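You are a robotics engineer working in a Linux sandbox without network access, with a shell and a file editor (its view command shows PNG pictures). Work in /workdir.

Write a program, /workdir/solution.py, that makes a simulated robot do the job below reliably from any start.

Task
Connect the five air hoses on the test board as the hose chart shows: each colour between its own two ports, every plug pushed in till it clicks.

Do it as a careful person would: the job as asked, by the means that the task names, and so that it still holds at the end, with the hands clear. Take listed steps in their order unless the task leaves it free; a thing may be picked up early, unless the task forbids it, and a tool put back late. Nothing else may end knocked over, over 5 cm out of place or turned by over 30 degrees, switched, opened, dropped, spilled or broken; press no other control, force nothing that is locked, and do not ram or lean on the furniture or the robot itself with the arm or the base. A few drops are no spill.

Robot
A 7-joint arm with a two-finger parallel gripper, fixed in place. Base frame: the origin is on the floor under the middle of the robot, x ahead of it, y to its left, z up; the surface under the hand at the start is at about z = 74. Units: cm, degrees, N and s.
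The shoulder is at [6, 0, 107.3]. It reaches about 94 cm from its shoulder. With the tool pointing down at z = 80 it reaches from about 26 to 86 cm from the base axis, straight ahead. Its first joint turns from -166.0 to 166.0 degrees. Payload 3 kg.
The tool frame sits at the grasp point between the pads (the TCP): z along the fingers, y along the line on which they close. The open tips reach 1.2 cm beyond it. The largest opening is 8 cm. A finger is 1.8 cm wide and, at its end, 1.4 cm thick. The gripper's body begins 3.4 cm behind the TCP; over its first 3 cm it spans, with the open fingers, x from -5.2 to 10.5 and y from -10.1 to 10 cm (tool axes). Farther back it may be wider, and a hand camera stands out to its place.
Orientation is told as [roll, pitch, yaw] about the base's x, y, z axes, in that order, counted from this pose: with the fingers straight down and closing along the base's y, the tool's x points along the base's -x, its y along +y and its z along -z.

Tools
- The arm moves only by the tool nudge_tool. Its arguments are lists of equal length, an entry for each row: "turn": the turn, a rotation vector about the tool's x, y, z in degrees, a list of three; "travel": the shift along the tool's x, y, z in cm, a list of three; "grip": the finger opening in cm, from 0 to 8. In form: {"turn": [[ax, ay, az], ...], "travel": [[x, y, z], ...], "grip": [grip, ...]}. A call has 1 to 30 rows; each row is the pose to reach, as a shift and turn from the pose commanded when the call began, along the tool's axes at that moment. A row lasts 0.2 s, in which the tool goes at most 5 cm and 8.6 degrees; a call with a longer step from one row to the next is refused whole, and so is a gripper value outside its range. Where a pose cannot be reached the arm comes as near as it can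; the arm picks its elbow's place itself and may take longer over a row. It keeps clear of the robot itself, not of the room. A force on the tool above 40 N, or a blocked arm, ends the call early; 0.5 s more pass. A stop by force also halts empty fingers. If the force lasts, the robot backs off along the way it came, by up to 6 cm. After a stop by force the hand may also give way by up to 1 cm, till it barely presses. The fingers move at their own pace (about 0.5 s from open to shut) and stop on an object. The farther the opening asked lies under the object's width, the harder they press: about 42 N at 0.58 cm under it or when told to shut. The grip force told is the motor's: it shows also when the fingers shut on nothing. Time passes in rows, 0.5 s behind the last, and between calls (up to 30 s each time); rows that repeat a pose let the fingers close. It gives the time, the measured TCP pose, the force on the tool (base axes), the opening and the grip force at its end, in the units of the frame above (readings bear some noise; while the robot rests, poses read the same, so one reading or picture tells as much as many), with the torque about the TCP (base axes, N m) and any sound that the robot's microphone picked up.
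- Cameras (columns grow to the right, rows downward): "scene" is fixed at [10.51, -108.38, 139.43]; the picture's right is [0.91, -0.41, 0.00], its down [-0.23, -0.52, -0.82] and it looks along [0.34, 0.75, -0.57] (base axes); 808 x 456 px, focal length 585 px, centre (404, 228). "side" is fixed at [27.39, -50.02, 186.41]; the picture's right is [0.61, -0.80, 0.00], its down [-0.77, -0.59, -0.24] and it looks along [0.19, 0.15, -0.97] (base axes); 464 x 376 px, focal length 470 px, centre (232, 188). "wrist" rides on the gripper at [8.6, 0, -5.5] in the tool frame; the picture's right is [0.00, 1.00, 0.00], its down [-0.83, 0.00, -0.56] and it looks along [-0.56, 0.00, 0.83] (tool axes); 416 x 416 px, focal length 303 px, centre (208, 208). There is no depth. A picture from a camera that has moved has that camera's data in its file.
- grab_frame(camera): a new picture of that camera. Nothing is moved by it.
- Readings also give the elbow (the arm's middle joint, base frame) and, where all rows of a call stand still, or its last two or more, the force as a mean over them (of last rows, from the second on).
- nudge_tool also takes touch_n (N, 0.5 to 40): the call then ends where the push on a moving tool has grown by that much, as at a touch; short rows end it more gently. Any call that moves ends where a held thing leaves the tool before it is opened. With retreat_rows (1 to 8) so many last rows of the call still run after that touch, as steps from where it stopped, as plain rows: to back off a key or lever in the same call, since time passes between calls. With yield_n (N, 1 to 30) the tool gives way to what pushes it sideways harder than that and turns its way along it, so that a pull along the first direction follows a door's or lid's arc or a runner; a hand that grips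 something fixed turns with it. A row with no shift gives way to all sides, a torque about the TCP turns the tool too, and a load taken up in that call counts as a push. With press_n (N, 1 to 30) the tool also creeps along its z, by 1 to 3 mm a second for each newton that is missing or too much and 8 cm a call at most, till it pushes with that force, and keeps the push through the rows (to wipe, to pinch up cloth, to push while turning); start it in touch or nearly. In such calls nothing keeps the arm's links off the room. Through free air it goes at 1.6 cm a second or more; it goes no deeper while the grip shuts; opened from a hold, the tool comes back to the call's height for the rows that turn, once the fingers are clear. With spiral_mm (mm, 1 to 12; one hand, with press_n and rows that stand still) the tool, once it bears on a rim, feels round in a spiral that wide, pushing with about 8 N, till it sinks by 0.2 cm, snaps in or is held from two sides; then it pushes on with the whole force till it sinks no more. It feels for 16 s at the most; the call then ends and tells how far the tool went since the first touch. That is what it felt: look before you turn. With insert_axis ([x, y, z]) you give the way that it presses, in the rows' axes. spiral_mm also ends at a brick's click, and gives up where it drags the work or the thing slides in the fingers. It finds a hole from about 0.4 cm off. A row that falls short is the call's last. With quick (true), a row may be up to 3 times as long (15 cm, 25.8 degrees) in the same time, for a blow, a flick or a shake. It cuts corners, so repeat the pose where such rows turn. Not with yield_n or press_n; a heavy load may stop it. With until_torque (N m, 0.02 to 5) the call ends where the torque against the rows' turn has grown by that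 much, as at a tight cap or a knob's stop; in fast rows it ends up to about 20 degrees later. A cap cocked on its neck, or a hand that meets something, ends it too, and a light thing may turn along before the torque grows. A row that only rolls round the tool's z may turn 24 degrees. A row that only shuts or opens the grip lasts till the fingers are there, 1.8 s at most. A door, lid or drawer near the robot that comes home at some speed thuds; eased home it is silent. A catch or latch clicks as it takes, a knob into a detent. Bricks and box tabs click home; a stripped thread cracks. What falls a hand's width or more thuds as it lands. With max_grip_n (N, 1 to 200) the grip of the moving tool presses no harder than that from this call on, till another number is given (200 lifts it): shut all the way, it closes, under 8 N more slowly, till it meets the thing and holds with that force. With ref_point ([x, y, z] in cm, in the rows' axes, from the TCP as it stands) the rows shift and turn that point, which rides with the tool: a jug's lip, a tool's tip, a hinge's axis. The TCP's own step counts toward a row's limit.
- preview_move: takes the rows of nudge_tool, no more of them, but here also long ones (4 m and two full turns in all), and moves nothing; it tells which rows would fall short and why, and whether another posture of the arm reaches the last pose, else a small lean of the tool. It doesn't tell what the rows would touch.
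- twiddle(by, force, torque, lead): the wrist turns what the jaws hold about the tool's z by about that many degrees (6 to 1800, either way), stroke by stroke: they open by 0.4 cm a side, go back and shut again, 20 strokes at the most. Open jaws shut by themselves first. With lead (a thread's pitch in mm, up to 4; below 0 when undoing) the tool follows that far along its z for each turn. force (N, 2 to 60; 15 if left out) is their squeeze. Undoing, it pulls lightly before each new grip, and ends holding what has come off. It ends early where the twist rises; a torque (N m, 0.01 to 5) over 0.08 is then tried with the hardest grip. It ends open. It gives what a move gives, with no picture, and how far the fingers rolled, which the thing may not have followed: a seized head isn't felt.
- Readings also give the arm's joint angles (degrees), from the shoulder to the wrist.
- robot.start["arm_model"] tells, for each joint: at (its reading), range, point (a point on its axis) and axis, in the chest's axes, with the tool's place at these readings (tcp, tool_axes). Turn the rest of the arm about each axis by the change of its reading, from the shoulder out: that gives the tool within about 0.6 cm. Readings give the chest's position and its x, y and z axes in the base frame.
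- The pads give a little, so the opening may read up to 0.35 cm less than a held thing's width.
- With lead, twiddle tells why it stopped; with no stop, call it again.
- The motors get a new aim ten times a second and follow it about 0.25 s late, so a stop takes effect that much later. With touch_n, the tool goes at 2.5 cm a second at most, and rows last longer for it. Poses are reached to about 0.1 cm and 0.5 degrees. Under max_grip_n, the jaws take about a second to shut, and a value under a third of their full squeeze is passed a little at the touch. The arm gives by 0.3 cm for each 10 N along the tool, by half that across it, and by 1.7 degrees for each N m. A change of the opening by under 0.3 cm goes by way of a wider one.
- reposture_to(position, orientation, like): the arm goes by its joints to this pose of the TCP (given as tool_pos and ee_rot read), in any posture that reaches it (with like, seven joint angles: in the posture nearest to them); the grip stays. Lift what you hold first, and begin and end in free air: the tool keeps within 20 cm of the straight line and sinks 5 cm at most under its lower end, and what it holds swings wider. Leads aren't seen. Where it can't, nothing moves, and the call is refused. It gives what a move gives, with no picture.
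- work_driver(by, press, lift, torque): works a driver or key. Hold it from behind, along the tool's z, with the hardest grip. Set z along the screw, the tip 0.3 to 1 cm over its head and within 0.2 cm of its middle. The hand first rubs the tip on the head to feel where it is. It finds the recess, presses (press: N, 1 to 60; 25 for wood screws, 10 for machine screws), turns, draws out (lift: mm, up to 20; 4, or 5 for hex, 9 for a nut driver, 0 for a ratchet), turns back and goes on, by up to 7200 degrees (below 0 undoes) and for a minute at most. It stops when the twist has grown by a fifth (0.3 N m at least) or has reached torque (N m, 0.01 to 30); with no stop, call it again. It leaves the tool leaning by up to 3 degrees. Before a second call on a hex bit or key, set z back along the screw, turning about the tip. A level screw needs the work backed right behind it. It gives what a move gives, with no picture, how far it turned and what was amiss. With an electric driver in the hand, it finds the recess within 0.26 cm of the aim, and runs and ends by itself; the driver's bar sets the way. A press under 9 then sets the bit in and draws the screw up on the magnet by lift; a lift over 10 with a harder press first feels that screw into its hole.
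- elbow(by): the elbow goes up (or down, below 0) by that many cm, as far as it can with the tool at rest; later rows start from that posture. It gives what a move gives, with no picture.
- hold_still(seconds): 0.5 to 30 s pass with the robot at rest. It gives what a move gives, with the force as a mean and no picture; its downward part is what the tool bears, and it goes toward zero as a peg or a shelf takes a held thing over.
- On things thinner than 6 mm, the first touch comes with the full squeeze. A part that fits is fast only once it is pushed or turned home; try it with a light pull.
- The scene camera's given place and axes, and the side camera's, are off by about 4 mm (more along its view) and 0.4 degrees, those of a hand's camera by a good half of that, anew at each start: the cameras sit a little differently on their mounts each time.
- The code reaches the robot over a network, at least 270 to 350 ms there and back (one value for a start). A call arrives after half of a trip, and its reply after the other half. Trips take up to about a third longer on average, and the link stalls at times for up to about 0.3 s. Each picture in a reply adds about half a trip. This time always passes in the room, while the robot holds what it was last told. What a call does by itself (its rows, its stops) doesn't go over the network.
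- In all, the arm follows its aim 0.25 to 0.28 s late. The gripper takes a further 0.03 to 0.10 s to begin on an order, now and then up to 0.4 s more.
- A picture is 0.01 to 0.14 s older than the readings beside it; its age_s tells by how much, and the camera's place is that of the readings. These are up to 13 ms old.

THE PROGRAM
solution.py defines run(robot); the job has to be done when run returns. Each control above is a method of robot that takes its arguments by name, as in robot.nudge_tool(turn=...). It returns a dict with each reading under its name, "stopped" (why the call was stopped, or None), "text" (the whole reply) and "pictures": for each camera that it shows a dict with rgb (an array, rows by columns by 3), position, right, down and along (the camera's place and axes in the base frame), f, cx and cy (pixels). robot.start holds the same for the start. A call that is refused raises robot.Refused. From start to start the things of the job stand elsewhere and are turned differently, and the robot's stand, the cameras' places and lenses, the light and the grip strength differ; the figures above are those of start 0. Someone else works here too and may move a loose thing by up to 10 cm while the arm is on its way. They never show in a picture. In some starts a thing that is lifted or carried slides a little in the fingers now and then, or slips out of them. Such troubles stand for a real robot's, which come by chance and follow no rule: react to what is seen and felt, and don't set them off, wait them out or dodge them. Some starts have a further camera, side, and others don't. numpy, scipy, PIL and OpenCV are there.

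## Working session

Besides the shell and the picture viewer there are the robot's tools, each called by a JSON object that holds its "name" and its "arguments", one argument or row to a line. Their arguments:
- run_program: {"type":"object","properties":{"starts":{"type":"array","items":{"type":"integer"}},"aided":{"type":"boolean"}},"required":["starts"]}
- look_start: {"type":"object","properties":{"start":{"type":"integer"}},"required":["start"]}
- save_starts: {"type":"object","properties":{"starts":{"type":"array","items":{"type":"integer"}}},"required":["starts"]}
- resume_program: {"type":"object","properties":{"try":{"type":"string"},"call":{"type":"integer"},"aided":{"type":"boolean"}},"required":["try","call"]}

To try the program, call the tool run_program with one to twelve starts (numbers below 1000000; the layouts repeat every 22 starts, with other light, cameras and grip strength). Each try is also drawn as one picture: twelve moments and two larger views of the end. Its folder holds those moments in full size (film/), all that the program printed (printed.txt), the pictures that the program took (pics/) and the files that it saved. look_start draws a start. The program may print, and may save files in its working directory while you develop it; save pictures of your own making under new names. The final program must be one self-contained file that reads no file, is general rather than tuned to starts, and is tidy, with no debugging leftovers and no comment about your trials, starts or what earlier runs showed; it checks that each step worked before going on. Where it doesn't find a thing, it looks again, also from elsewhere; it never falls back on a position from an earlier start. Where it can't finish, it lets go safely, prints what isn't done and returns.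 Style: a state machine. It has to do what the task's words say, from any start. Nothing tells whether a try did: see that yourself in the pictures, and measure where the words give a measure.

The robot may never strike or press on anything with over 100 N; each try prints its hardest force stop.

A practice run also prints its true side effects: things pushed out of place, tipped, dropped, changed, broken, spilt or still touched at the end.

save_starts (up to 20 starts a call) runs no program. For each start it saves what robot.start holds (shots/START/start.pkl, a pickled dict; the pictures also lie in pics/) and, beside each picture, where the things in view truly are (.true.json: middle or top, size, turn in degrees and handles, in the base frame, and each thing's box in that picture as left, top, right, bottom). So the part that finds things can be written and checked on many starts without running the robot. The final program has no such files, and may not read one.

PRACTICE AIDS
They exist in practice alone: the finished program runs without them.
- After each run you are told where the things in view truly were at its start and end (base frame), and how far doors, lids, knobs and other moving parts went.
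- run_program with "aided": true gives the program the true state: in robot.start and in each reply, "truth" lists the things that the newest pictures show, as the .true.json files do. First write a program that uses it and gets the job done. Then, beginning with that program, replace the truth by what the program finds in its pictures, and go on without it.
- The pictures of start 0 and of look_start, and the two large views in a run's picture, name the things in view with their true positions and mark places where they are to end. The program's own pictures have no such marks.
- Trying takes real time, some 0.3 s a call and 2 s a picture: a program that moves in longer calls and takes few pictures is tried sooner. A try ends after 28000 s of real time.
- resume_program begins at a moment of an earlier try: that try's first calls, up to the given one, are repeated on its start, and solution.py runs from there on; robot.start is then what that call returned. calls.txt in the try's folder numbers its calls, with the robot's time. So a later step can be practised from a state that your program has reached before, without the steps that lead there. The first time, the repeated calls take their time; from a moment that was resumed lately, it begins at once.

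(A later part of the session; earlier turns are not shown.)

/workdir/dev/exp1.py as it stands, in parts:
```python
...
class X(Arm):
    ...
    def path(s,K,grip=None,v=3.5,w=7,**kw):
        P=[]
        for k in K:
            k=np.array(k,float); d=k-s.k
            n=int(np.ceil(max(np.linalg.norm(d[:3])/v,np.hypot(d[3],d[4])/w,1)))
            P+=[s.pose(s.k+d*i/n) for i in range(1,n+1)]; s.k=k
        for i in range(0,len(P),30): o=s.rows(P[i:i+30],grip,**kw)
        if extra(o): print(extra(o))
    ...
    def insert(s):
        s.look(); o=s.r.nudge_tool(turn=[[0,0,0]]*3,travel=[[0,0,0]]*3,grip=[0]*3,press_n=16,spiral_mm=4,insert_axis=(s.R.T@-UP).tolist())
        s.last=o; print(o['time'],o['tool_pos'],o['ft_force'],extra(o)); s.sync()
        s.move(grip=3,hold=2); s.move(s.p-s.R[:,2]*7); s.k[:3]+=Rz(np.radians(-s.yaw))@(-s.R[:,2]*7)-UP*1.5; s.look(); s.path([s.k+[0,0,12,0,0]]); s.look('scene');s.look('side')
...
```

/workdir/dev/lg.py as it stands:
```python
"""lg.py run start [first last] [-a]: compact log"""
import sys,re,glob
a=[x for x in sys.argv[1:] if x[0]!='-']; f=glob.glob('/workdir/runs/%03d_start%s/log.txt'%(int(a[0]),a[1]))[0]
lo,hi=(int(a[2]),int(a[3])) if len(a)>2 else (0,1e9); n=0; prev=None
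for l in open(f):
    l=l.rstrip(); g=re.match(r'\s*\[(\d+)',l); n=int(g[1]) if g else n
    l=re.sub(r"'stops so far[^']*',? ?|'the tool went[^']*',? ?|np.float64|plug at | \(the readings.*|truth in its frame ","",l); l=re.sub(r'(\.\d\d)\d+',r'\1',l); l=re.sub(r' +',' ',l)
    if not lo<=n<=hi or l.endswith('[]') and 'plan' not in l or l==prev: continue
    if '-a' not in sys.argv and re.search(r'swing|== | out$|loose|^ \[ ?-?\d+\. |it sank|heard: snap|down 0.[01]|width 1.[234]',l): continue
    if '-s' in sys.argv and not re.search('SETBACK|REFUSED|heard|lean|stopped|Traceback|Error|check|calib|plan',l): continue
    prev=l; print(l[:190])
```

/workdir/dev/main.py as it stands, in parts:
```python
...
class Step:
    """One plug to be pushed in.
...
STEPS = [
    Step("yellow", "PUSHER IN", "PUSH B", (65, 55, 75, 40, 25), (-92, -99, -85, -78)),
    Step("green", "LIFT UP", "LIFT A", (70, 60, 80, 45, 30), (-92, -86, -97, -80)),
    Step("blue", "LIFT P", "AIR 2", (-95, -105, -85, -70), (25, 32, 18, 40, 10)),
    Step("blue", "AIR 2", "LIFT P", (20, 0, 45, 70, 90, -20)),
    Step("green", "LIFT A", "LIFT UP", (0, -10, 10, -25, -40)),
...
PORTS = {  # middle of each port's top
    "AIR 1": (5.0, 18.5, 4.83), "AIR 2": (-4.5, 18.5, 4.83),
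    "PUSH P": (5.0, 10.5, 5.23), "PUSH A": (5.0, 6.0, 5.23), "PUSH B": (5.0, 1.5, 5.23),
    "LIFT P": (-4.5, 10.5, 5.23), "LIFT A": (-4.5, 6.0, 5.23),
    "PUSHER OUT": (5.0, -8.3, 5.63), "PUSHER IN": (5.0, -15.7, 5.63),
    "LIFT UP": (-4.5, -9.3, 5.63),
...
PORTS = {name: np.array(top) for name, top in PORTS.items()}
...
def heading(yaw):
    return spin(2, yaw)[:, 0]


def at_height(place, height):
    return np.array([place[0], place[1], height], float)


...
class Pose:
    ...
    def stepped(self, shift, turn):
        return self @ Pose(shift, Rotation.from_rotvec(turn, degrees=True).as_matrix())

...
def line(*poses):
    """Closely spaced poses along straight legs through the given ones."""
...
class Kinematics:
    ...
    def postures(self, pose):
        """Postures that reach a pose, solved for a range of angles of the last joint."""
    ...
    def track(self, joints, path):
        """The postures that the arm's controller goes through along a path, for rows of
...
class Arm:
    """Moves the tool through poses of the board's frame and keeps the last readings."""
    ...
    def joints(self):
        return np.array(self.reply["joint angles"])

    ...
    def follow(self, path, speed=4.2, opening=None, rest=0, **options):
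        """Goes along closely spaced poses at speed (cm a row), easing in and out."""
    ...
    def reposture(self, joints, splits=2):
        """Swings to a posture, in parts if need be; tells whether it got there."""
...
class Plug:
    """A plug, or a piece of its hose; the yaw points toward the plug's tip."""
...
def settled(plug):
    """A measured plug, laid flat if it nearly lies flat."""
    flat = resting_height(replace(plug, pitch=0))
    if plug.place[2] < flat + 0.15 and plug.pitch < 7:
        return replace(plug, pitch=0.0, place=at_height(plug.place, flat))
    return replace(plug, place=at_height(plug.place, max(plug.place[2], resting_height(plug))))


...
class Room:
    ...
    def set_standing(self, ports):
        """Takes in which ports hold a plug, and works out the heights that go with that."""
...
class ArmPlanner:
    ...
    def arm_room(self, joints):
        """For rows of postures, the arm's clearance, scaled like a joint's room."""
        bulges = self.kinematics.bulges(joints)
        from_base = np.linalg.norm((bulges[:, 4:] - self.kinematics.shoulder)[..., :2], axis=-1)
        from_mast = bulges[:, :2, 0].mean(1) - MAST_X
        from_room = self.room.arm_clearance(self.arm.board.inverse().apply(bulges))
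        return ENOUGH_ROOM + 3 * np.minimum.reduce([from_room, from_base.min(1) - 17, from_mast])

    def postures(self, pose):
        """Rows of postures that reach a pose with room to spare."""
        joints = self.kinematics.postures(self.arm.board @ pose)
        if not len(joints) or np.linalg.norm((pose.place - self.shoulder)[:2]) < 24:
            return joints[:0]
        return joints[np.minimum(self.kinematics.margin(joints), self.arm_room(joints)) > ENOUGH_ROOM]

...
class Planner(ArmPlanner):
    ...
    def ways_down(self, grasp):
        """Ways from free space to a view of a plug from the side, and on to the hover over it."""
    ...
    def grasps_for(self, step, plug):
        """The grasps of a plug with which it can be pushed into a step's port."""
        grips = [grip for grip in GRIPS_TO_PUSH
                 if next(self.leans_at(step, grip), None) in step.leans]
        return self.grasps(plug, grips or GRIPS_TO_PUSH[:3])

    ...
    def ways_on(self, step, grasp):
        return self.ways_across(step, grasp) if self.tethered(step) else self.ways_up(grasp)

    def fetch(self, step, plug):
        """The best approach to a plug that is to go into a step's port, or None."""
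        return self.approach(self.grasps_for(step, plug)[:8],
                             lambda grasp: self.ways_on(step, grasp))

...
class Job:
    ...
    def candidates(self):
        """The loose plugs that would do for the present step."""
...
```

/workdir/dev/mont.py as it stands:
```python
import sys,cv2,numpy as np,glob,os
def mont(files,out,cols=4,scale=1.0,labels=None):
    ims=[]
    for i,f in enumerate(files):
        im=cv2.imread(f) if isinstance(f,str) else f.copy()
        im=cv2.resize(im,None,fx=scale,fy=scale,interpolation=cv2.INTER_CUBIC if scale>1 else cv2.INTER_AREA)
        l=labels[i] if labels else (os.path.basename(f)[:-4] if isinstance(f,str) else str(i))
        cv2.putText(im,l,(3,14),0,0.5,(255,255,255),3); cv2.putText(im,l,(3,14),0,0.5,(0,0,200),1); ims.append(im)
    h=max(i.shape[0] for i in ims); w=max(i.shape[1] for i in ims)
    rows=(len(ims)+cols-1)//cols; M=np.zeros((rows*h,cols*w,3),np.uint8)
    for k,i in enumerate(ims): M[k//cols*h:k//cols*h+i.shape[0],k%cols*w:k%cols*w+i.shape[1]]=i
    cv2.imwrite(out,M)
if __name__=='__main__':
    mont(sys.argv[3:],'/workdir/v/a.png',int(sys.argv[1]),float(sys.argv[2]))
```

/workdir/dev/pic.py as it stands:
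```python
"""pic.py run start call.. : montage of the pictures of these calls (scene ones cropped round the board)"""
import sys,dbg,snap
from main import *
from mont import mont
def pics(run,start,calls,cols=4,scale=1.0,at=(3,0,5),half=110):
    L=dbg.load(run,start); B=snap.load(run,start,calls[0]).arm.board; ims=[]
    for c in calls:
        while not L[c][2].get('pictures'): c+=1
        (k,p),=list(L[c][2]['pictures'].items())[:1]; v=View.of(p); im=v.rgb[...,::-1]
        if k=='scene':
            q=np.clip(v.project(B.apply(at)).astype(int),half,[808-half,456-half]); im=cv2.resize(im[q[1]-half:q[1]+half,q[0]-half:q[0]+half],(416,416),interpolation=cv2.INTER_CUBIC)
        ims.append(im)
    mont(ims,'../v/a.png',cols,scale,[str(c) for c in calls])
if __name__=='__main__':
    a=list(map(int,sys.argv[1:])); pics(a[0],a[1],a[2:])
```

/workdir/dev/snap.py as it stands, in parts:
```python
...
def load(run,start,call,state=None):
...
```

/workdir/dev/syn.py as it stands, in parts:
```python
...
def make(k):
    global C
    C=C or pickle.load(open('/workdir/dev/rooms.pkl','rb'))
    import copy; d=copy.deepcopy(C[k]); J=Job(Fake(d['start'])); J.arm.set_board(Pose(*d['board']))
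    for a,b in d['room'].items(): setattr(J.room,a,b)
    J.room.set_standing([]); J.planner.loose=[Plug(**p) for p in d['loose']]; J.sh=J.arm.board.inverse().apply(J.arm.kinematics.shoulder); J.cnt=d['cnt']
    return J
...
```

View /workdir/v/a.png

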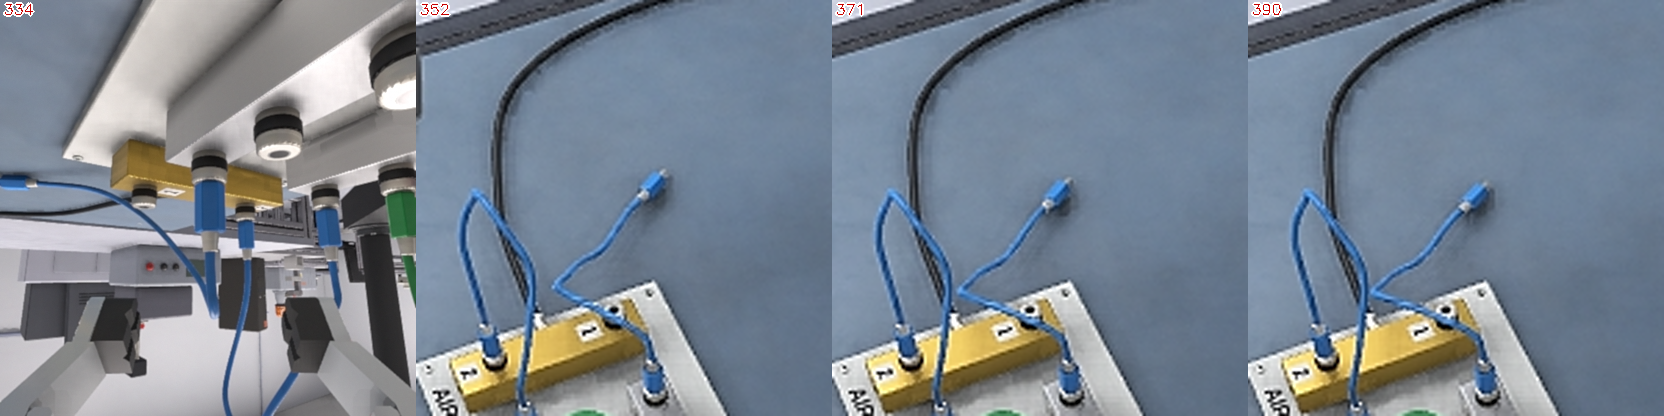

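```bash
cd /workdir/dev && export OMP_NUM_THREADS=1; cat > t25.py <<'E'
import syn,time,sys,main
from main import *
names=[s.port for s in STEPS]
opts={'AIR 1 2nd':('PUSH P',Step('blue','AIR 1','PUSH P',(20,0,45,70,90,-20))),'PUSH P 2nd':('AIR 1',Step('blue','PUSH P','AIR 1',(0,-20,-40,15,-55))),
'AIR 2 2nd':('LIFT P',STEPS[3])}
which=sys.argv[1]; first,st=opts[which]
Js=[syn.make(k) for k in (0,1,2,3,4,11)]
for J in Js:
    J.room.set_standing(names[:6]+[first] if first!='LIFT P' else names[:3]); J.planner.loose=[]
    for c in J.room.hoses: J.room.hoses[c][:]=False
print(which,[J.sh[:2].round().tolist() for J in Js])
for b in map(int,sys.argv[2:]):
    row=[]
    for dy in (-55,-35,-15,5):
        p=settled(Plug('blue',at_height(PORTS[first]+25.5*heading(b),0.6),b+dy,10)); o=''
        for J in Js:
            a=J.planner.fetch(st,p); o+='.' if not a else '#' if a.cost<-5 else '+' if a.cost<2 else '-'
        row.append(o)
    print(b,p.place[:2].round(),row,flush=True)
E
(python3 t25.py 'AIR 1 2nd' 35 50 62 75 88; python3 t25.py 'AIR 2 2nd' 20 35 50 65)> o1.txt & python3 t25.py 'PUSH P 2nd' 25 38 50 62 75 88 > o2.txt; wait; cat o1.txt o2.txt
```

```text
AIR 1 2nd [[-31.0, 29.0], [-42.0, 0.0], [-31.0, 19.0], [-42.0, -10.0], [-42.0, 20.0], [-31.0, 25.0]]
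35 [26. 25.] ['####.#', '+#+#.+', '###+.#', '.+.+.#']
50 [21. 30.] ['+##+#+', '#++++#', '#+#++#', '#+#+.#']
62 [17. 33.] ['+#-#+-', '#+#++#', '#+#++#', '#-#-##']
75 [12. 35.] ['++-#+-', '++++++', '+.+.++', '#-#.+#']
88 [ 6. 36.] ['-+-+#-', '----+-', '+.+.+-', '+.+.++']
AIR 2 2nd [[-31.0, 29.0], [-42.0, 0.0], [-31.0, 19.0], [-42.0, -10.0], [-42.0, 20.0], [-31.0, 25.0]]
20 [19. 19.] ['######', '+#++#+', '+#-#++', '+++#++']
35 [16. 25.] ['##+##+', '+#-#++', '+#+#++', '++++++']
50 [12. 30.] ['-+-++-', '+#-#++', '++++++', '++++-+']
65 [ 6. 34.] ['.#-#+.', '-+-++-', '-+-++-', '-+-++-']
PUSH P 2nd [[-31.0, 29.0], [-42.0, 0.0], [-31.0, 19.0], [-42.0, -10.0], [-42.0, 20.0], [-31.0, 25.0]]
25 [28. 29.] ['##.#.#', '+#.#.+', '+#.#.+', '++.+.+']
38 [25. 34.] ['##.###', '+#.#++', '+#+#.+', '++++.+']
50 [21. 38.] ['######', '+#-#++', '+#-#++', '++++.+']
62 [17. 41.] ['######', '+#-#++', '+#-#++', '-+-+-+']
75 [12. 43.] ['+###++', '++-#++', '++++++', '++---+']
88 [ 6. 44.] ['......', '------', '......', '......']
```

```bash
cd /workdir/dev && export OMP_NUM_THREADS=1; cat > why.py <<'E'
"""why.py run start call [state]: why each grasp of the candidates fails"""
import snap,sys
from main import *
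np.set_printoptions(suppress=True,precision=0,linewidth=200)
def why(J,plug,n=8):
    P=J.planner; st=J.step; K=P.kinematics
    G=P.grasps_for(st,plug); print(plug,round(plug.yaw),round(plug.pitch),'shoulder',P.shoulder,len(G),'grasps')
    for g in G[:n]:
        j=K.postures(J.arm.board@g.pose); ar=P.arm_room(j) if len(j) else np.zeros(0); ok=P.postures(g.pose); o=[]
        for _,w in zip(range(6),P.ways_on(st,g)):
            if len(ok):
                h,room=K.track(ok,[J.arm.board@p for p in w]); cl=P.arm_room(h.reshape(-1,7)).reshape(len(w),-1); k=np.minimum(room,cl.min(0)).argmax()
                o.append('%d/%d@%d'%(max(room[k],-99),max(cl[:,k].min(),-99),cl[:,k].argmin()))
        print('  slant %d roll %d cost %d'%(np.degrees(np.arccos(g.grip.axes[0,2])),g.roll,g.cost),'ik',len(j),'best arm',ar.max().round() if len(j) else None,'ok',len(ok),o,'downs',len(list(P.ways_down(g))))
if __name__=='__main__':
    a=list(map(int,sys.argv[1:4])); J=snap.load(*a,sys.argv[4] if len(sys.argv)>4 else None); print(J.at,J.step.port)
    for p in J.candidates(): why(J,p)
E
python3 why.py 19 9 343;  python3 why.py 19 9 440; python3 lg.py 19 6 240 330 | cut -c1-150 | grep -B3 -A3 "cannot get"; python3 lg.py 19 7 | cut -c1-150 | grep -B3 -A3 "cannot get"
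```

```text
(342, 'inspect') AIR 1
blue plug at [12. 32.  1.] 35 0 shoulder [-42.   0.  33.] 4 grasps
  slant 42 roll 0 cost 3 ik 49 best arm -5.0 ok 0 [] downs 9
  slant 46 roll 0 cost 5 ik 57 best arm -1.0 ok 0 [] downs 9
  slant 49 roll 0 cost 6 ik 75 best arm 5.0 ok 23 ['-36/4@0', '-50/4@0', '-19/4@0', '-11/4@0', '-6/-8@33', '-33/4@0'] downs 9
  slant 55 roll 0 cost 8 ik 88 best arm 34.0 ok 24 ['-38/10@0', '-51/10@0', '-21/10@0', '-15/9@38', '-11/-5@33', '-34/10@0'] downs 9
(439, 'withdraw') AIR 1
blue plug at [12. 31.  1.] 37 15 shoulder [-42.   0.  33.] 6 grasps
  slant 37 roll 0 cost 0 ik 82 best arm 8.0 ok 23 ['-35/7@0', '-49/7@0', '-18/7@0', '-8/6@34', '-3/-4@30', '-31/7@0'] downs 9
  slant 37 roll 0 cost 1 ik 84 best arm 8.0 ok 23 ['-35/8@0', '-49/8@0', '-18/8@0', '-8/6@34', '-3/-3@30', '-31/8@0'] downs 9
  slant 42 roll 0 cost 3 ik 93 best arm 17.0 ok 35 ['-34/5@0', '-47/5@0', '-16/5@0', '-8/2@34', '-7/-2@30', '-30/5@0'] downs 9
  slant 46 roll 0 cost 5 ik 95 best arm 38.0 ok 44 ['-35/9@8', '-49/9@9', '-18/10@8', '-12/5@34', '-7/-7@30', '-32/9@8'] downs 9
  slant 49 roll 0 cost 6 ik 66 best arm 42.0 ok 34 ['7/6@0', '7/6@0', '7/6@0', '1/6@0', '-5/6@0', '7/6@0'] downs 9
  slant 55 roll 0 cost 8 ik 38 best arm 44.0 ok 10 ['12/11@0', '12/11@0', '11/11@0', '3/4@0', '-2/4@0', '12/11@0'] downs 9
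[303] stands [0.02 0.01 1.16] 0.9 | [-0.16 0.09 0.03]
[311] plan ['blue [16.3 30.8 0.6]'] ('blue [16.3 30.8 0.6]', (5.9), (8.33)) []
[316] close [16.36 30.68 0.63] 19.4 4.0 0.93 0.0 | [0.08 0.08 0.13]
[317] SETBACK cannot get at the blue [16.4 30.7 0.6]
[326] plan ['blue [16.3 30.7 0.6]'] ('blue [16.3 30.7 0.6]', (6.1), (8.33)) []
[109] stands [-0.02 0.03 1.17] 0.82 | [-0.1 -0.09 0.02]
[120] plan ['blue [23.1 -1.4 0.6]', 'blue [19.2 32.9 0.6]'] ('blue [19.2 32.9 0.6]', (-2.8), (6.66)) ['blue [12. 40. 0.6]']
[125] close [19.21 32.78 0.56] 96.7 2.1 0.93 0.0 | [ 0.03 -0.04 0.05]
[126] SETBACK cannot get at the blue [19.2 32.8 0.6]
[138] plan ['blue [23.1 -1.4 0.6]', 'blue [19.2 32.9 0.6]'] ('blue hose at [20.3 18.6 0.2]', (0.1), (12.83)) ['blue [12. 40. 0.6]']
[143] close [20.29 18.56 0.25] 112.8 0.0 0.93 14.5 | [13.55 -4.6 0.35]
[143] grasp 12.83 0.0 0 90.0 [0. 0. 1.1] [ 0.5 -0.9 0. ] 3.2
```

```bash
cd /workdir/dev && export OMP_NUM_THREADS=1; python3 lg.py 19 3 20 75 | cut -c1-170; echo; python3 lg.py 19 5 -a | grep -B7 "out of reach" | cut -c1-150; echo; python3 lg.py 19 6 | grep -B4 -A3 "passed its" | cut -c1-170; python3 -c "
import pic; pic.pics(19,3,[30,32,35,52],at=(20,28,5),half=75)"
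```

```text
[26] calibration 8 43 [-0.19 -1.65 -0. ] [ 0.05 -0.11 0.22]
[35] plan ['yellow [23.5 -6.2 0.6]', 'yellow [20.4 28.3 0.6]'] ('yellow [20.4 28.3 0.6]', (12.3), (23.33)) []
[40] close [20.47 28.29 0.59] 96.8 -0.1 0.97 0.0 | [-0.01 0.05 0.02]
[40] grasp 23.33 0.0 0 42.0 [-0.45 0. 0.96] [ 0. -1. 0.] 3.2
[42] down 0.33 [0.8 0.6 3.8]
[43] SETBACK the fingers met something on their way to the yellow [20.5 28.3 0.6]
[55] plan ['yellow [23.5 -6.1 0.6]', 'yellow [20.4 28.3 0.6]'] ('yellow [20.4 28.3 0.6]', (12.2), (23.33)) []
[60] close [20.45 28.3 0.55] 96.6 0.0 0.97 0.0 | [-0.02 0.03 0.05]
[60] grasp 23.33 0.0 0 42.0 [-0.45 0. 0.96] [ 0. -1. 0.] 3.2
 [62 nudge_tool t=102.1] ["stopped in row 7: the force on the tool changed by as much as was asked; the commanded pose now lies on the row's line, as far along as the too
[62] down 0.36 [-0.4 -0.5 2.3]
[63] SETBACK the fingers met something on their way to the yellow [20.5 28.3 0.6]
[75] plan ['yellow [23.5 -6.2 0.6]', 'yellow [20.4 28.2 0.6]'] ('yellow hose at [22.6 8.2 0.2]', (-2.5), (10.83)) ['yellow [12. 40. 0.6]']

[75] swing [98. 16. -8. 81. -3. 83. 94.] [[ 95. 17. -61. 92. -1. 78. 51.]] 144.4
[77] == push 153.2 LIFT UP
[78] held [-0.01 0.01 0.06] 0.2 0.4 -0.29 0.81 1.36 | [0.06 0.03 0.13]
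 [80 nudge_tool t=162.9] ['heard: snap', 'stopped in row 3: it sank and bears again, or is held from two sides; the commanded pose is now the measured
[80] pushed [-0.02 -0.26 1.29] True [-0.4 0.2 6.6] 162.9
[80] == let_go 162.9 LIFT UP
[84] stands [0.03 0.02 1.2 ] 0.95 | [-0.05 -0.2 -0.01]
 [85 nudge_tool t=171.2] ["out of reach, approached as far as the arm can: row 7 (row 7: the arm would meet the robot's body; short by 2.5 cm and 0.0 
[86] SETBACK the arm stopped short: out of reach

[96] SETBACK cannot get at the green [28.9 39.7 0.6]
[108] plan ['green [21.4 5.9 0.6]', 'green [28.9 39.7 0.6]'] ('green hose at [28. 35.8 0.2]', (-3.5), (7.33)) ['green [12. 40. 0.6]']
[113] close [28.03 35.83 0.25] 80.7 0.0 0.97 4.0 | [ 4.03 -0.26 0.4 ]
[113] grasp 7.33 0.0 0 90.0 [0. 0. 1.1] [ 0. -1. 0.] 3.2
 [116 nudge_tool t=215.0] ['stopped in row 1: the force on the tool passed its limit at 40 N
[116] width 2.65 0.1
[134] plan ['green [18.7 6.6 0.6]', 'green [11.5 40. 0.6]'] ('green [11.5 40. 0.6]', (-8.2), (3.33)) []
[139] close [11.6 40.07 0.69] 104.5 -0.9 0.97 0.0 | [-0.01 0.01 -0.05]
```

View /workdir/v/a.png

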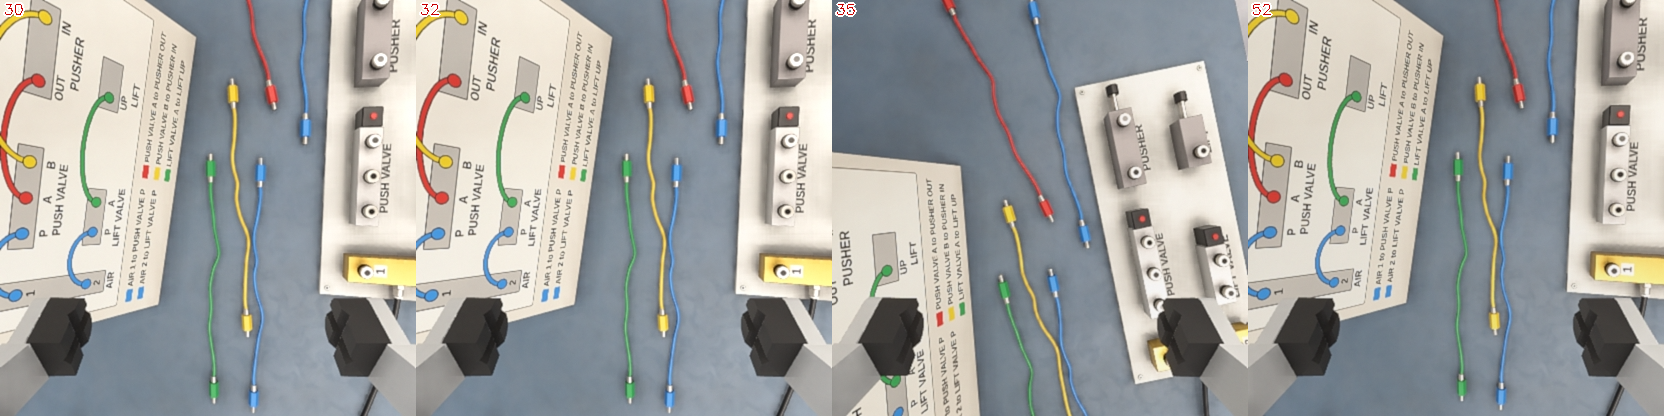

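```bash
cd /workdir/dev && export OMP_NUM_THREADS=1; python3 lg.py 19 2 156 286 -a | grep -v "swing\|out$\|== [nwift]\|sank\|^ \[ *-\?[0-9]*\. " | cut -c1-200; python3 lg.py 19 6 114 117 -a | cut -c1-120; python3 -c "
import pic; pic.pics(19,2,[158,163,225,249],at=(4,22,5),half=100)"
```

```text
[156] pushed [0.07 0.05 1.75] False [0. 0.9 7.9] 351.4
[157] again [0.08 0.08 1.63] False [-2.5 0.3 18.7] 354.0
[158] tilt 1.95
[159] SETBACK the plug did not go in
[159] == put_aside 356.1 AIR 2
 [161 nudge_tool t=363.6] ["stopped in row 7: the force on the tool changed by as much as was asked; the commanded pose now lies on the row's line, as far along as the tool got"]
[170] loose ['b [14.2 -5.7 1.1] 73 9 0.92', 'r [21.5 -6.4 0.9] 80 8 0.94']
[170] plan ['blue [14.2 -5.7 1.1]'] ('blue [14.2 -5.7 1.1]', (6.3), (11.33)) []
[176] close [14.35 -5.99 0.57] 76.4 2.2 0.95 0.0 | [0.04 0.08 0.03]
[177] SETBACK cannot get at the blue [14.3 -6. 0.6]
[186] loose ['b [14.3 -6. 0.6] 77 0 0.96', 'b [ 7. -39.6 0.8] -103 3 0.92', 'r [21.6 -6.6 0.6] 84 0 0.97', 'r [ 18.9 -40.8 1. ] -95 3 0.93']
[186] plan ['blue [14.3 -6. 0.6]'] None ['blue [16.4 25.1 0.6]']
[201] loose ['b [14.3 -6. 0.8] 78 7 0.94', 'b [ 6.9 -39.7 0.6] -104 0 0.94', 'b [-1.9 29.1 1.2] 23 15 0.61', 'g [ -9.7 -36.8 0.6] -87 0 0.96', 'y [ -1.5 -42.4 1.1] -97 19 0.94', 'r [ 18.9 -4
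[201] plan ['blue [14.3 -6. 0.8]'] ('blue [14.3 -6. 0.8]', (4.5), (11.33)) ['blue [16.4 25.1 0.6]']
[207] close [14.37 -5.94 0.64] 76.6 3.0 0.93 0.0 | [-0.01 0.09 -0.04]
[208] SETBACK cannot get at the blue [14.4 -5.9 0.6]
[217] loose ['b [14.3 -6. 0.6] 77 0 0.96', 'b [ 6.9 -39.6 0.8] -103 4 0.92', 'r [21.6 -6.5 0.6] 84 0 0.96', 'r [ 18.9 -40.9 0.9] -95 4 0.93']
[217] plan ['blue [14.3 -6. 0.6]'] None ['blue [16.4 25.1 0.6]']
[232] loose ['b [ 6.9 -39.7 0.6] -104 0 0.95', 'b [14.3 -6. 0.6] 77 0 0.94', 'b [-1.6 29.1 2.3] 75 68 0.84', 'g [ -9.7 -36.8 0.9] -90 7 0.96', 'y [ -1.6 -42.5 1. ] -97 19 0.94', 'r [ 18.9 -4
[232] plan ['blue [-1.6 29.1 2.3]'] ('blue [-1.6 29.1 2.3]', (-7.2), (0.0)) []
[238] SETBACK the blue [-1.6 29.1 2.3] is no longer there
[247] loose ['b [-3.1 29.2 1.8] 30 45 0.93']
[247] plan ['blue [-3.1 29.2 1.8]'] ('blue [-3.1 29.2 1.8]', (7.7), (11.33)) ['blue [16.4 25.1 0.6]']
[252] close [-2.96 29.2 1.77] 24.4 34.1 0.87 0.0 | [-0.13 0.11 -0.11]
[252] grasp 5.0 0.0 0 90.0 [0. 0. 0.75] [ 0. -1. 0.] 3.2
[254] down 0.15 [-0.6 0. -0.7]
[255] width 1.23 44.4
[255] == carry 549.5 AIR 2
[266] loose ['b [11.5 23.7 1. ] -1 12 0.95']
[266] plan ['blue [11.5 23.7 1. ]'] ('blue [11.5 23.7 1. ]', (4.5), (9.66)) []
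[271] close [11.64 23.74 1.27] 6.7 7.1 0.88 0.0 | [-0.2 0.04 -0.19]
[271] grasp 11.33 0.0 -12 55.0 [-0.45 0. 0.96] [ 0. -1. 0.] 3.2
[273] down 0.13 [ 0.2 -0.3 0.2]
[274] width 1.29 43.5
[275] held [ 0.06 -0. 0.11] 0.6 3.9 -1.38 0.87 1.29 | [-0.16 0.02 -0.45]
[275] == carry 591.4 AIR 2
[276] == push 597.5 AIR 2
[277] held [-0.05 -0.02 -0.04] 1.2 0.8 -2.67 0.92 1.29 | [-0.17 -0.01 -0.44]
[279] pushed [-0.65 0.15 1.15] False [0.2 0. 7.6] 610.2
[280] again [-0.68 0.15 1.1 ] False [-2.3 -0.9 18.9] 612.7
[282] held [-0.14 -0.01 -0.1 ] 0.3 0.7 -3.01 0.92 1.24 | [-0.14 0. -0.39]
[284] pushed [0.39 0.12 1.21] True [-0. 0.3 5.7] 624.8
[284] == let_go 624.8 AIR 2
[115] down 0.1 [-0.4 -0.1 2.4]
 [116 nudge_tool t=215.0] ['stopped in row 1: the force on the tool passed its limit at 40 N
[116] width 2.65 0.1
[116] == carry 215.0 LIFT UP
[117] == put_aside 220.3 LIFT UP
```

View /workdir/v/a.png

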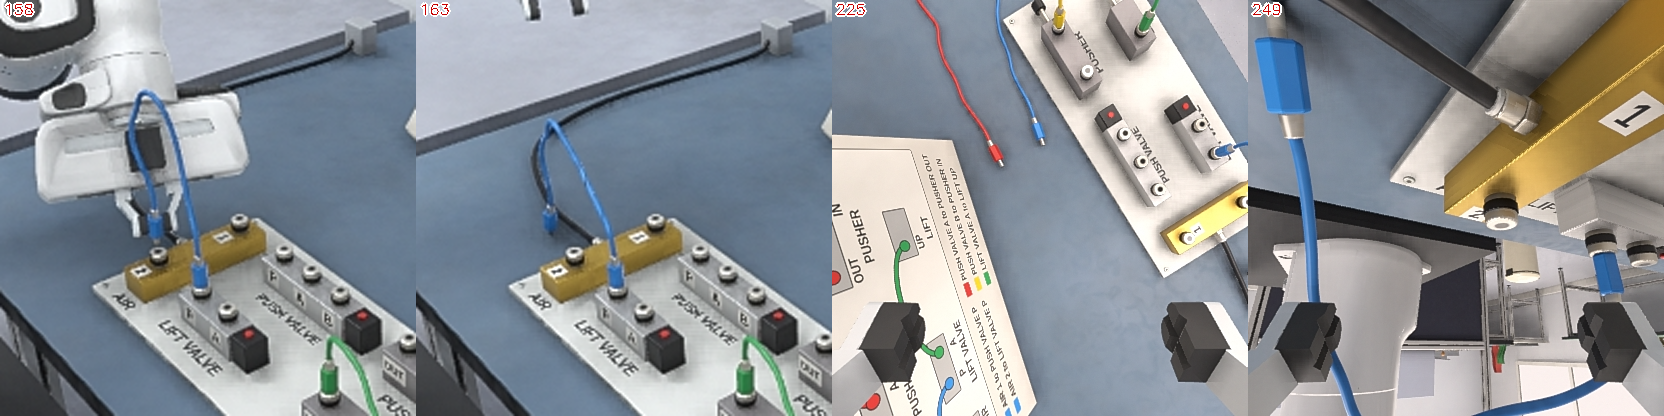

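```bash
cd /workdir && cat > solution.py <<'E'
import sys; sys.path.insert(0,'/workdir/dev')
from main import *
def run(robot):
    np.set_printoptions(suppress=True,precision=0,linewidth=200)
    a=Arm(robot); K=a.kinematics
    for q,turn in (([0,0,0,100,0,60,100],(0,0,1)),([0,0,0,100,0,120,0],(0,1,0)),([0,0,0,100,0,60,-190],(0,0,-1))):
        a.reposture(np.array(q,float)); print('start',a.joints)
        for k in range(5):
            goal=a.aim.stepped(np.zeros(3),12*np.array(turn,float)*(1 if turn[1]==0 else -1)); path=line(a.aim,goal)
            h,room=K.track(a.joints[None],path)
            ok=a.follow(path,3); print(ok,a.joints,'model',h[-1,0],(a.reply['stopped'] or '')[:60],[r[:110] for r in a.reply['text'].splitlines() if 'reach' in r])
            if not ok: break
E
```

```text
(no output)
```

{"name": "run_program", "arguments": {
  "starts": [0],
  "aided": true
}}

```text
start 0: the program ran to its end; ended at 36 s after 16 calls; force stops 0; side effects: none; picture: runs/020_start0/film.png
truly, at the start (base frame, cm): blue air hose middle [51.7, -51.4, 74.4]; blue hose plug middle [51.0, -34.0, 74.6], turned 2.0 degrees; blue hose plug middle [52.4, -68.8, 74.6], turned 2.0 degrees; blue air hose middle [55.5, -7.2, 74.4]; blue hose plug middle [55.5, 10.2, 74.6], turned 0.0 degrees; blue hose plug middle [55.5, -24.6, 74.6], turned 0.0 degrees; red air hose middle [56.4, -54.5, 74.4]; red hose plug middle [56.4, -37.1, 74.6], turned 0.0 degrees; red hose plug middle [56.4, -71.9, 74.6], turned 0.0 degrees; yellow air hose middle [49.3, -5.3, 74.4]; yellow hose plug middle [49.1, 12.1, 74.6], turned 1.0 degrees; yellow hose plug middle [49.5, -22.7, 74.6], turned 1.0 degrees; green air hose middle [62.4, -5.8, 74.4]; green hose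 plug middle [63.6, 11.5, 74.6], turned -4.0 degrees; green hose plug middle [61.3, -23.2, 74.6], turned -4.0 degrees
truly, at the end (base frame, cm): blue air hose middle [51.7, -51.4, 74.4]; blue hose plug middle [51.0, -34.0, 74.6], turned 2.0 degrees; blue hose plug middle [52.4, -68.8, 74.6], turned 2.0 degrees; blue air hose middle [55.5, -7.2, 74.4]; blue hose plug middle [55.5, 10.2, 74.6], turned 0.0 degrees; blue hose plug middle [55.5, -24.6, 74.6], turned 0.0 degrees; red air hose middle [56.4, -54.5, 74.4]; red hose plug middle [56.4, -37.1, 74.6], turned 0.0 degrees; red hose plug middle [56.4, -71.9, 74.6], turned 0.0 degrees; yellow air hose middle [49.3, -5.3, 74.4]; yellow hose plug middle [49.1, 12.1, 74.6], turned 1.0 degrees; yellow hose plug middle [49.5, -22.7, 74.6], turned 1.0 degrees; green air hose middle [62.4, -5.8, 74.4]; green hose plug middle [63.6, 11.5, 74.6], turned -4.0 degrees; green hose plug middle [61.3, -23.2, 74.6], turned -4.0 degrees
start [ -5.   0.   5. 100.  -0.  60. 100.]
True [ -5.   0.   5. 100.   0.  60. 112.] model [ -5.   0.   5. 100.  -0.  60. 112.]  []
True [ -4.   0.   3. 100.   2.  60. 120.] model [ -5.  -0.   5. 100.  -0.  60. 124.]  []
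False [ -4.   0.   3. 100.   2.  60. 120.] model [ -3.   0.   3. 100.   2.  60. 132.]  ['out of reach, approached as far as the arm can: row 1 (row 1: joint 7 at its end (1 is at the shoulder); short']
start [ -3.  -0.   3. 100.   0. 120.   0.]
True [ -3.  -8.   3. 108.   0. 108.  -0.] model [ -3.  -8.   3. 108.   0. 108.  -0.]  []
True [  0. -16.  -0. 117.   0.  96.  -0.] model [ -3. -16.   2. 117.   1.  96.  -1.]  []
True [  0. -25.  -0. 126.   0.  83.   0.] model [  0. -25.  -0. 126.   0.  83.  -0.]  []
True [  0. -32.  -0. 135.   0.  69.  -0.] model [  0. -33.  -0. 135.  -0.  69.   0.]  []
True [  0. -40.  -0. 144.  -0.  55.   0.] model [  0. -39.  -0. 144.   0.  55.  -0.]  []
start [   4.   -0.   -4.  100.   -0.   60. -190.]
True [   4.    0.   -4.  100.    0.   60. -202.] model [   4.   -0.   -4.  100.   -0.   60. -202.]  []
True [  93.  -10.  -87.  100.  -13.   61. -206.] model [   4.    0.   -4.  100.    0.   60. -214.]  []
True [  97.  -22.  -84.   99.  -28.   65. -209.] model [  94.  -13.  -87.  100.  -17.   62. -216.]  []
True [ 104.  -43.  -76.   97.  -51.   76. -209.] model [  98.  -25.  -83.   98.  -31.   66. -219.]  []
True [ 123.  -81.  -54.   94.  -90.  110. -209.] model [ 105.  -45.  -76.   97.  -53.   78. -220.]  []
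```

```bash
cd /workdir && cat solution.py | head -20 && ls dev && wc -l dev/p*.py && cat dev/wrap.py
```

```text
import sys; sys.path.insert(0,'/workdir/dev')
from main import *
def run(robot):
    np.set_printoptions(suppress=True,precision=0,linewidth=200)
    a=Arm(robot); K=a.kinematics
    for q,turn in (([0,0,0,100,0,60,100],(0,0,1)),([0,0,0,100,0,120,0],(0,1,0)),([0,0,0,100,0,60,-190],(0,0,-1))):
        a.reposture(np.array(q,float)); print('start',a.joints)
        for k in range(5):
            goal=a.aim.stepped(np.zeros(3),12*np.array(turn,float)*(1 if turn[1]==0 else -1)); path=line(a.aim,goal)
            h,room=K.track(a.joints[None],path)
            ok=a.follow(path,3); print(ok,a.joints,'model',h[-1,0],(a.reply['stopped'] or '')[:60],[r[:110] for r in a.reply['text'].splitlines() if 'reach' in r])
            if not ok: break
__pycache__
ba0.py
board0.py
boards.pkl
build.sh
charts.pkl
close.pkl
close.py
dbg.py
exp1.py
held.pkl
heldset.py
ikm.py
k1.py
k2.py
k3.py
kin0.py
lay.py
lays.pkl
lays.py
lg.py
lib0.py
main.py
mont.py
o1.txt
o2.txt
old
ortho.py
p1_geometry.py
p2_arm.py
p3_board.py
p4_plugs.py
p5_room.py
p6_plan.py
p7_job.py
pic.py
rec.py
resnap.py
rooms.pkl
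sheet.py
show.py
show3.sh
snap.py
surveys.pkl
syn.py
t1.py
t10.py
t11.py
t12.py
t13.py
t14.py
t15.py
t16.py
t17.py
t18.py
t19.py
t20.py
t21.py
t22.py
t23.py
t24.py
t25.py
t3.py
t4.py
t5.py
t6.py
t7.py
t8.py
t9.py
why.py
wrap.py
  277 dev/p1_geometry.py
  143 dev/p2_arm.py
  121 dev/p3_board.py
  245 dev/p4_plugs.py
  222 dev/p5_room.py
  444 dev/p6_plan.py
  456 dev/p7_job.py
   15 dev/pic.py
 1923 total
"""dev wrapper: records calls, writes log.txt, compares with the truth when aided"""
import sys,time,traceback,numpy as np
import main,rec,snap
def go(robot,setup=None,scene=True):
    R=rec.Rec(robot); f=open('log.txt','w')
    rec.print=lambda *a:(print(*a,file=f),f.flush())
    job=main.Job(R); sf=open('snap.pkl','wb')
    def log(*w,truth=None,scene=False):
        w=list(w)
        if w[0]=='==': snap.dump(job,R.n,w[1],sf)
        if truth and 'truth' in getattr(R,'last',{}):
            kind,pose,col=truth; B=job.arm.board.inverse()
            T=[B.apply(t['centre']) for t in R.last['truth'] if t['name']==col+' hose plug']
            if T:
                c=min(T,key=lambda c:np.linalg.norm(c-pose.place)); w+=['| truth in its frame',(pose.inverse().apply(c)-[.1,0,0]).round(2)]
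        if scene and SC: job.arm.look('scene')
        print('[%d]'%R.n,*w,file=f); f.flush()
    SC=scene; main.log=log
    if setup: setup(job)
    try: job.run()
    except Exception: traceback.print_exc(file=f); f.flush(); print(traceback.format_exc()[-600:])
```

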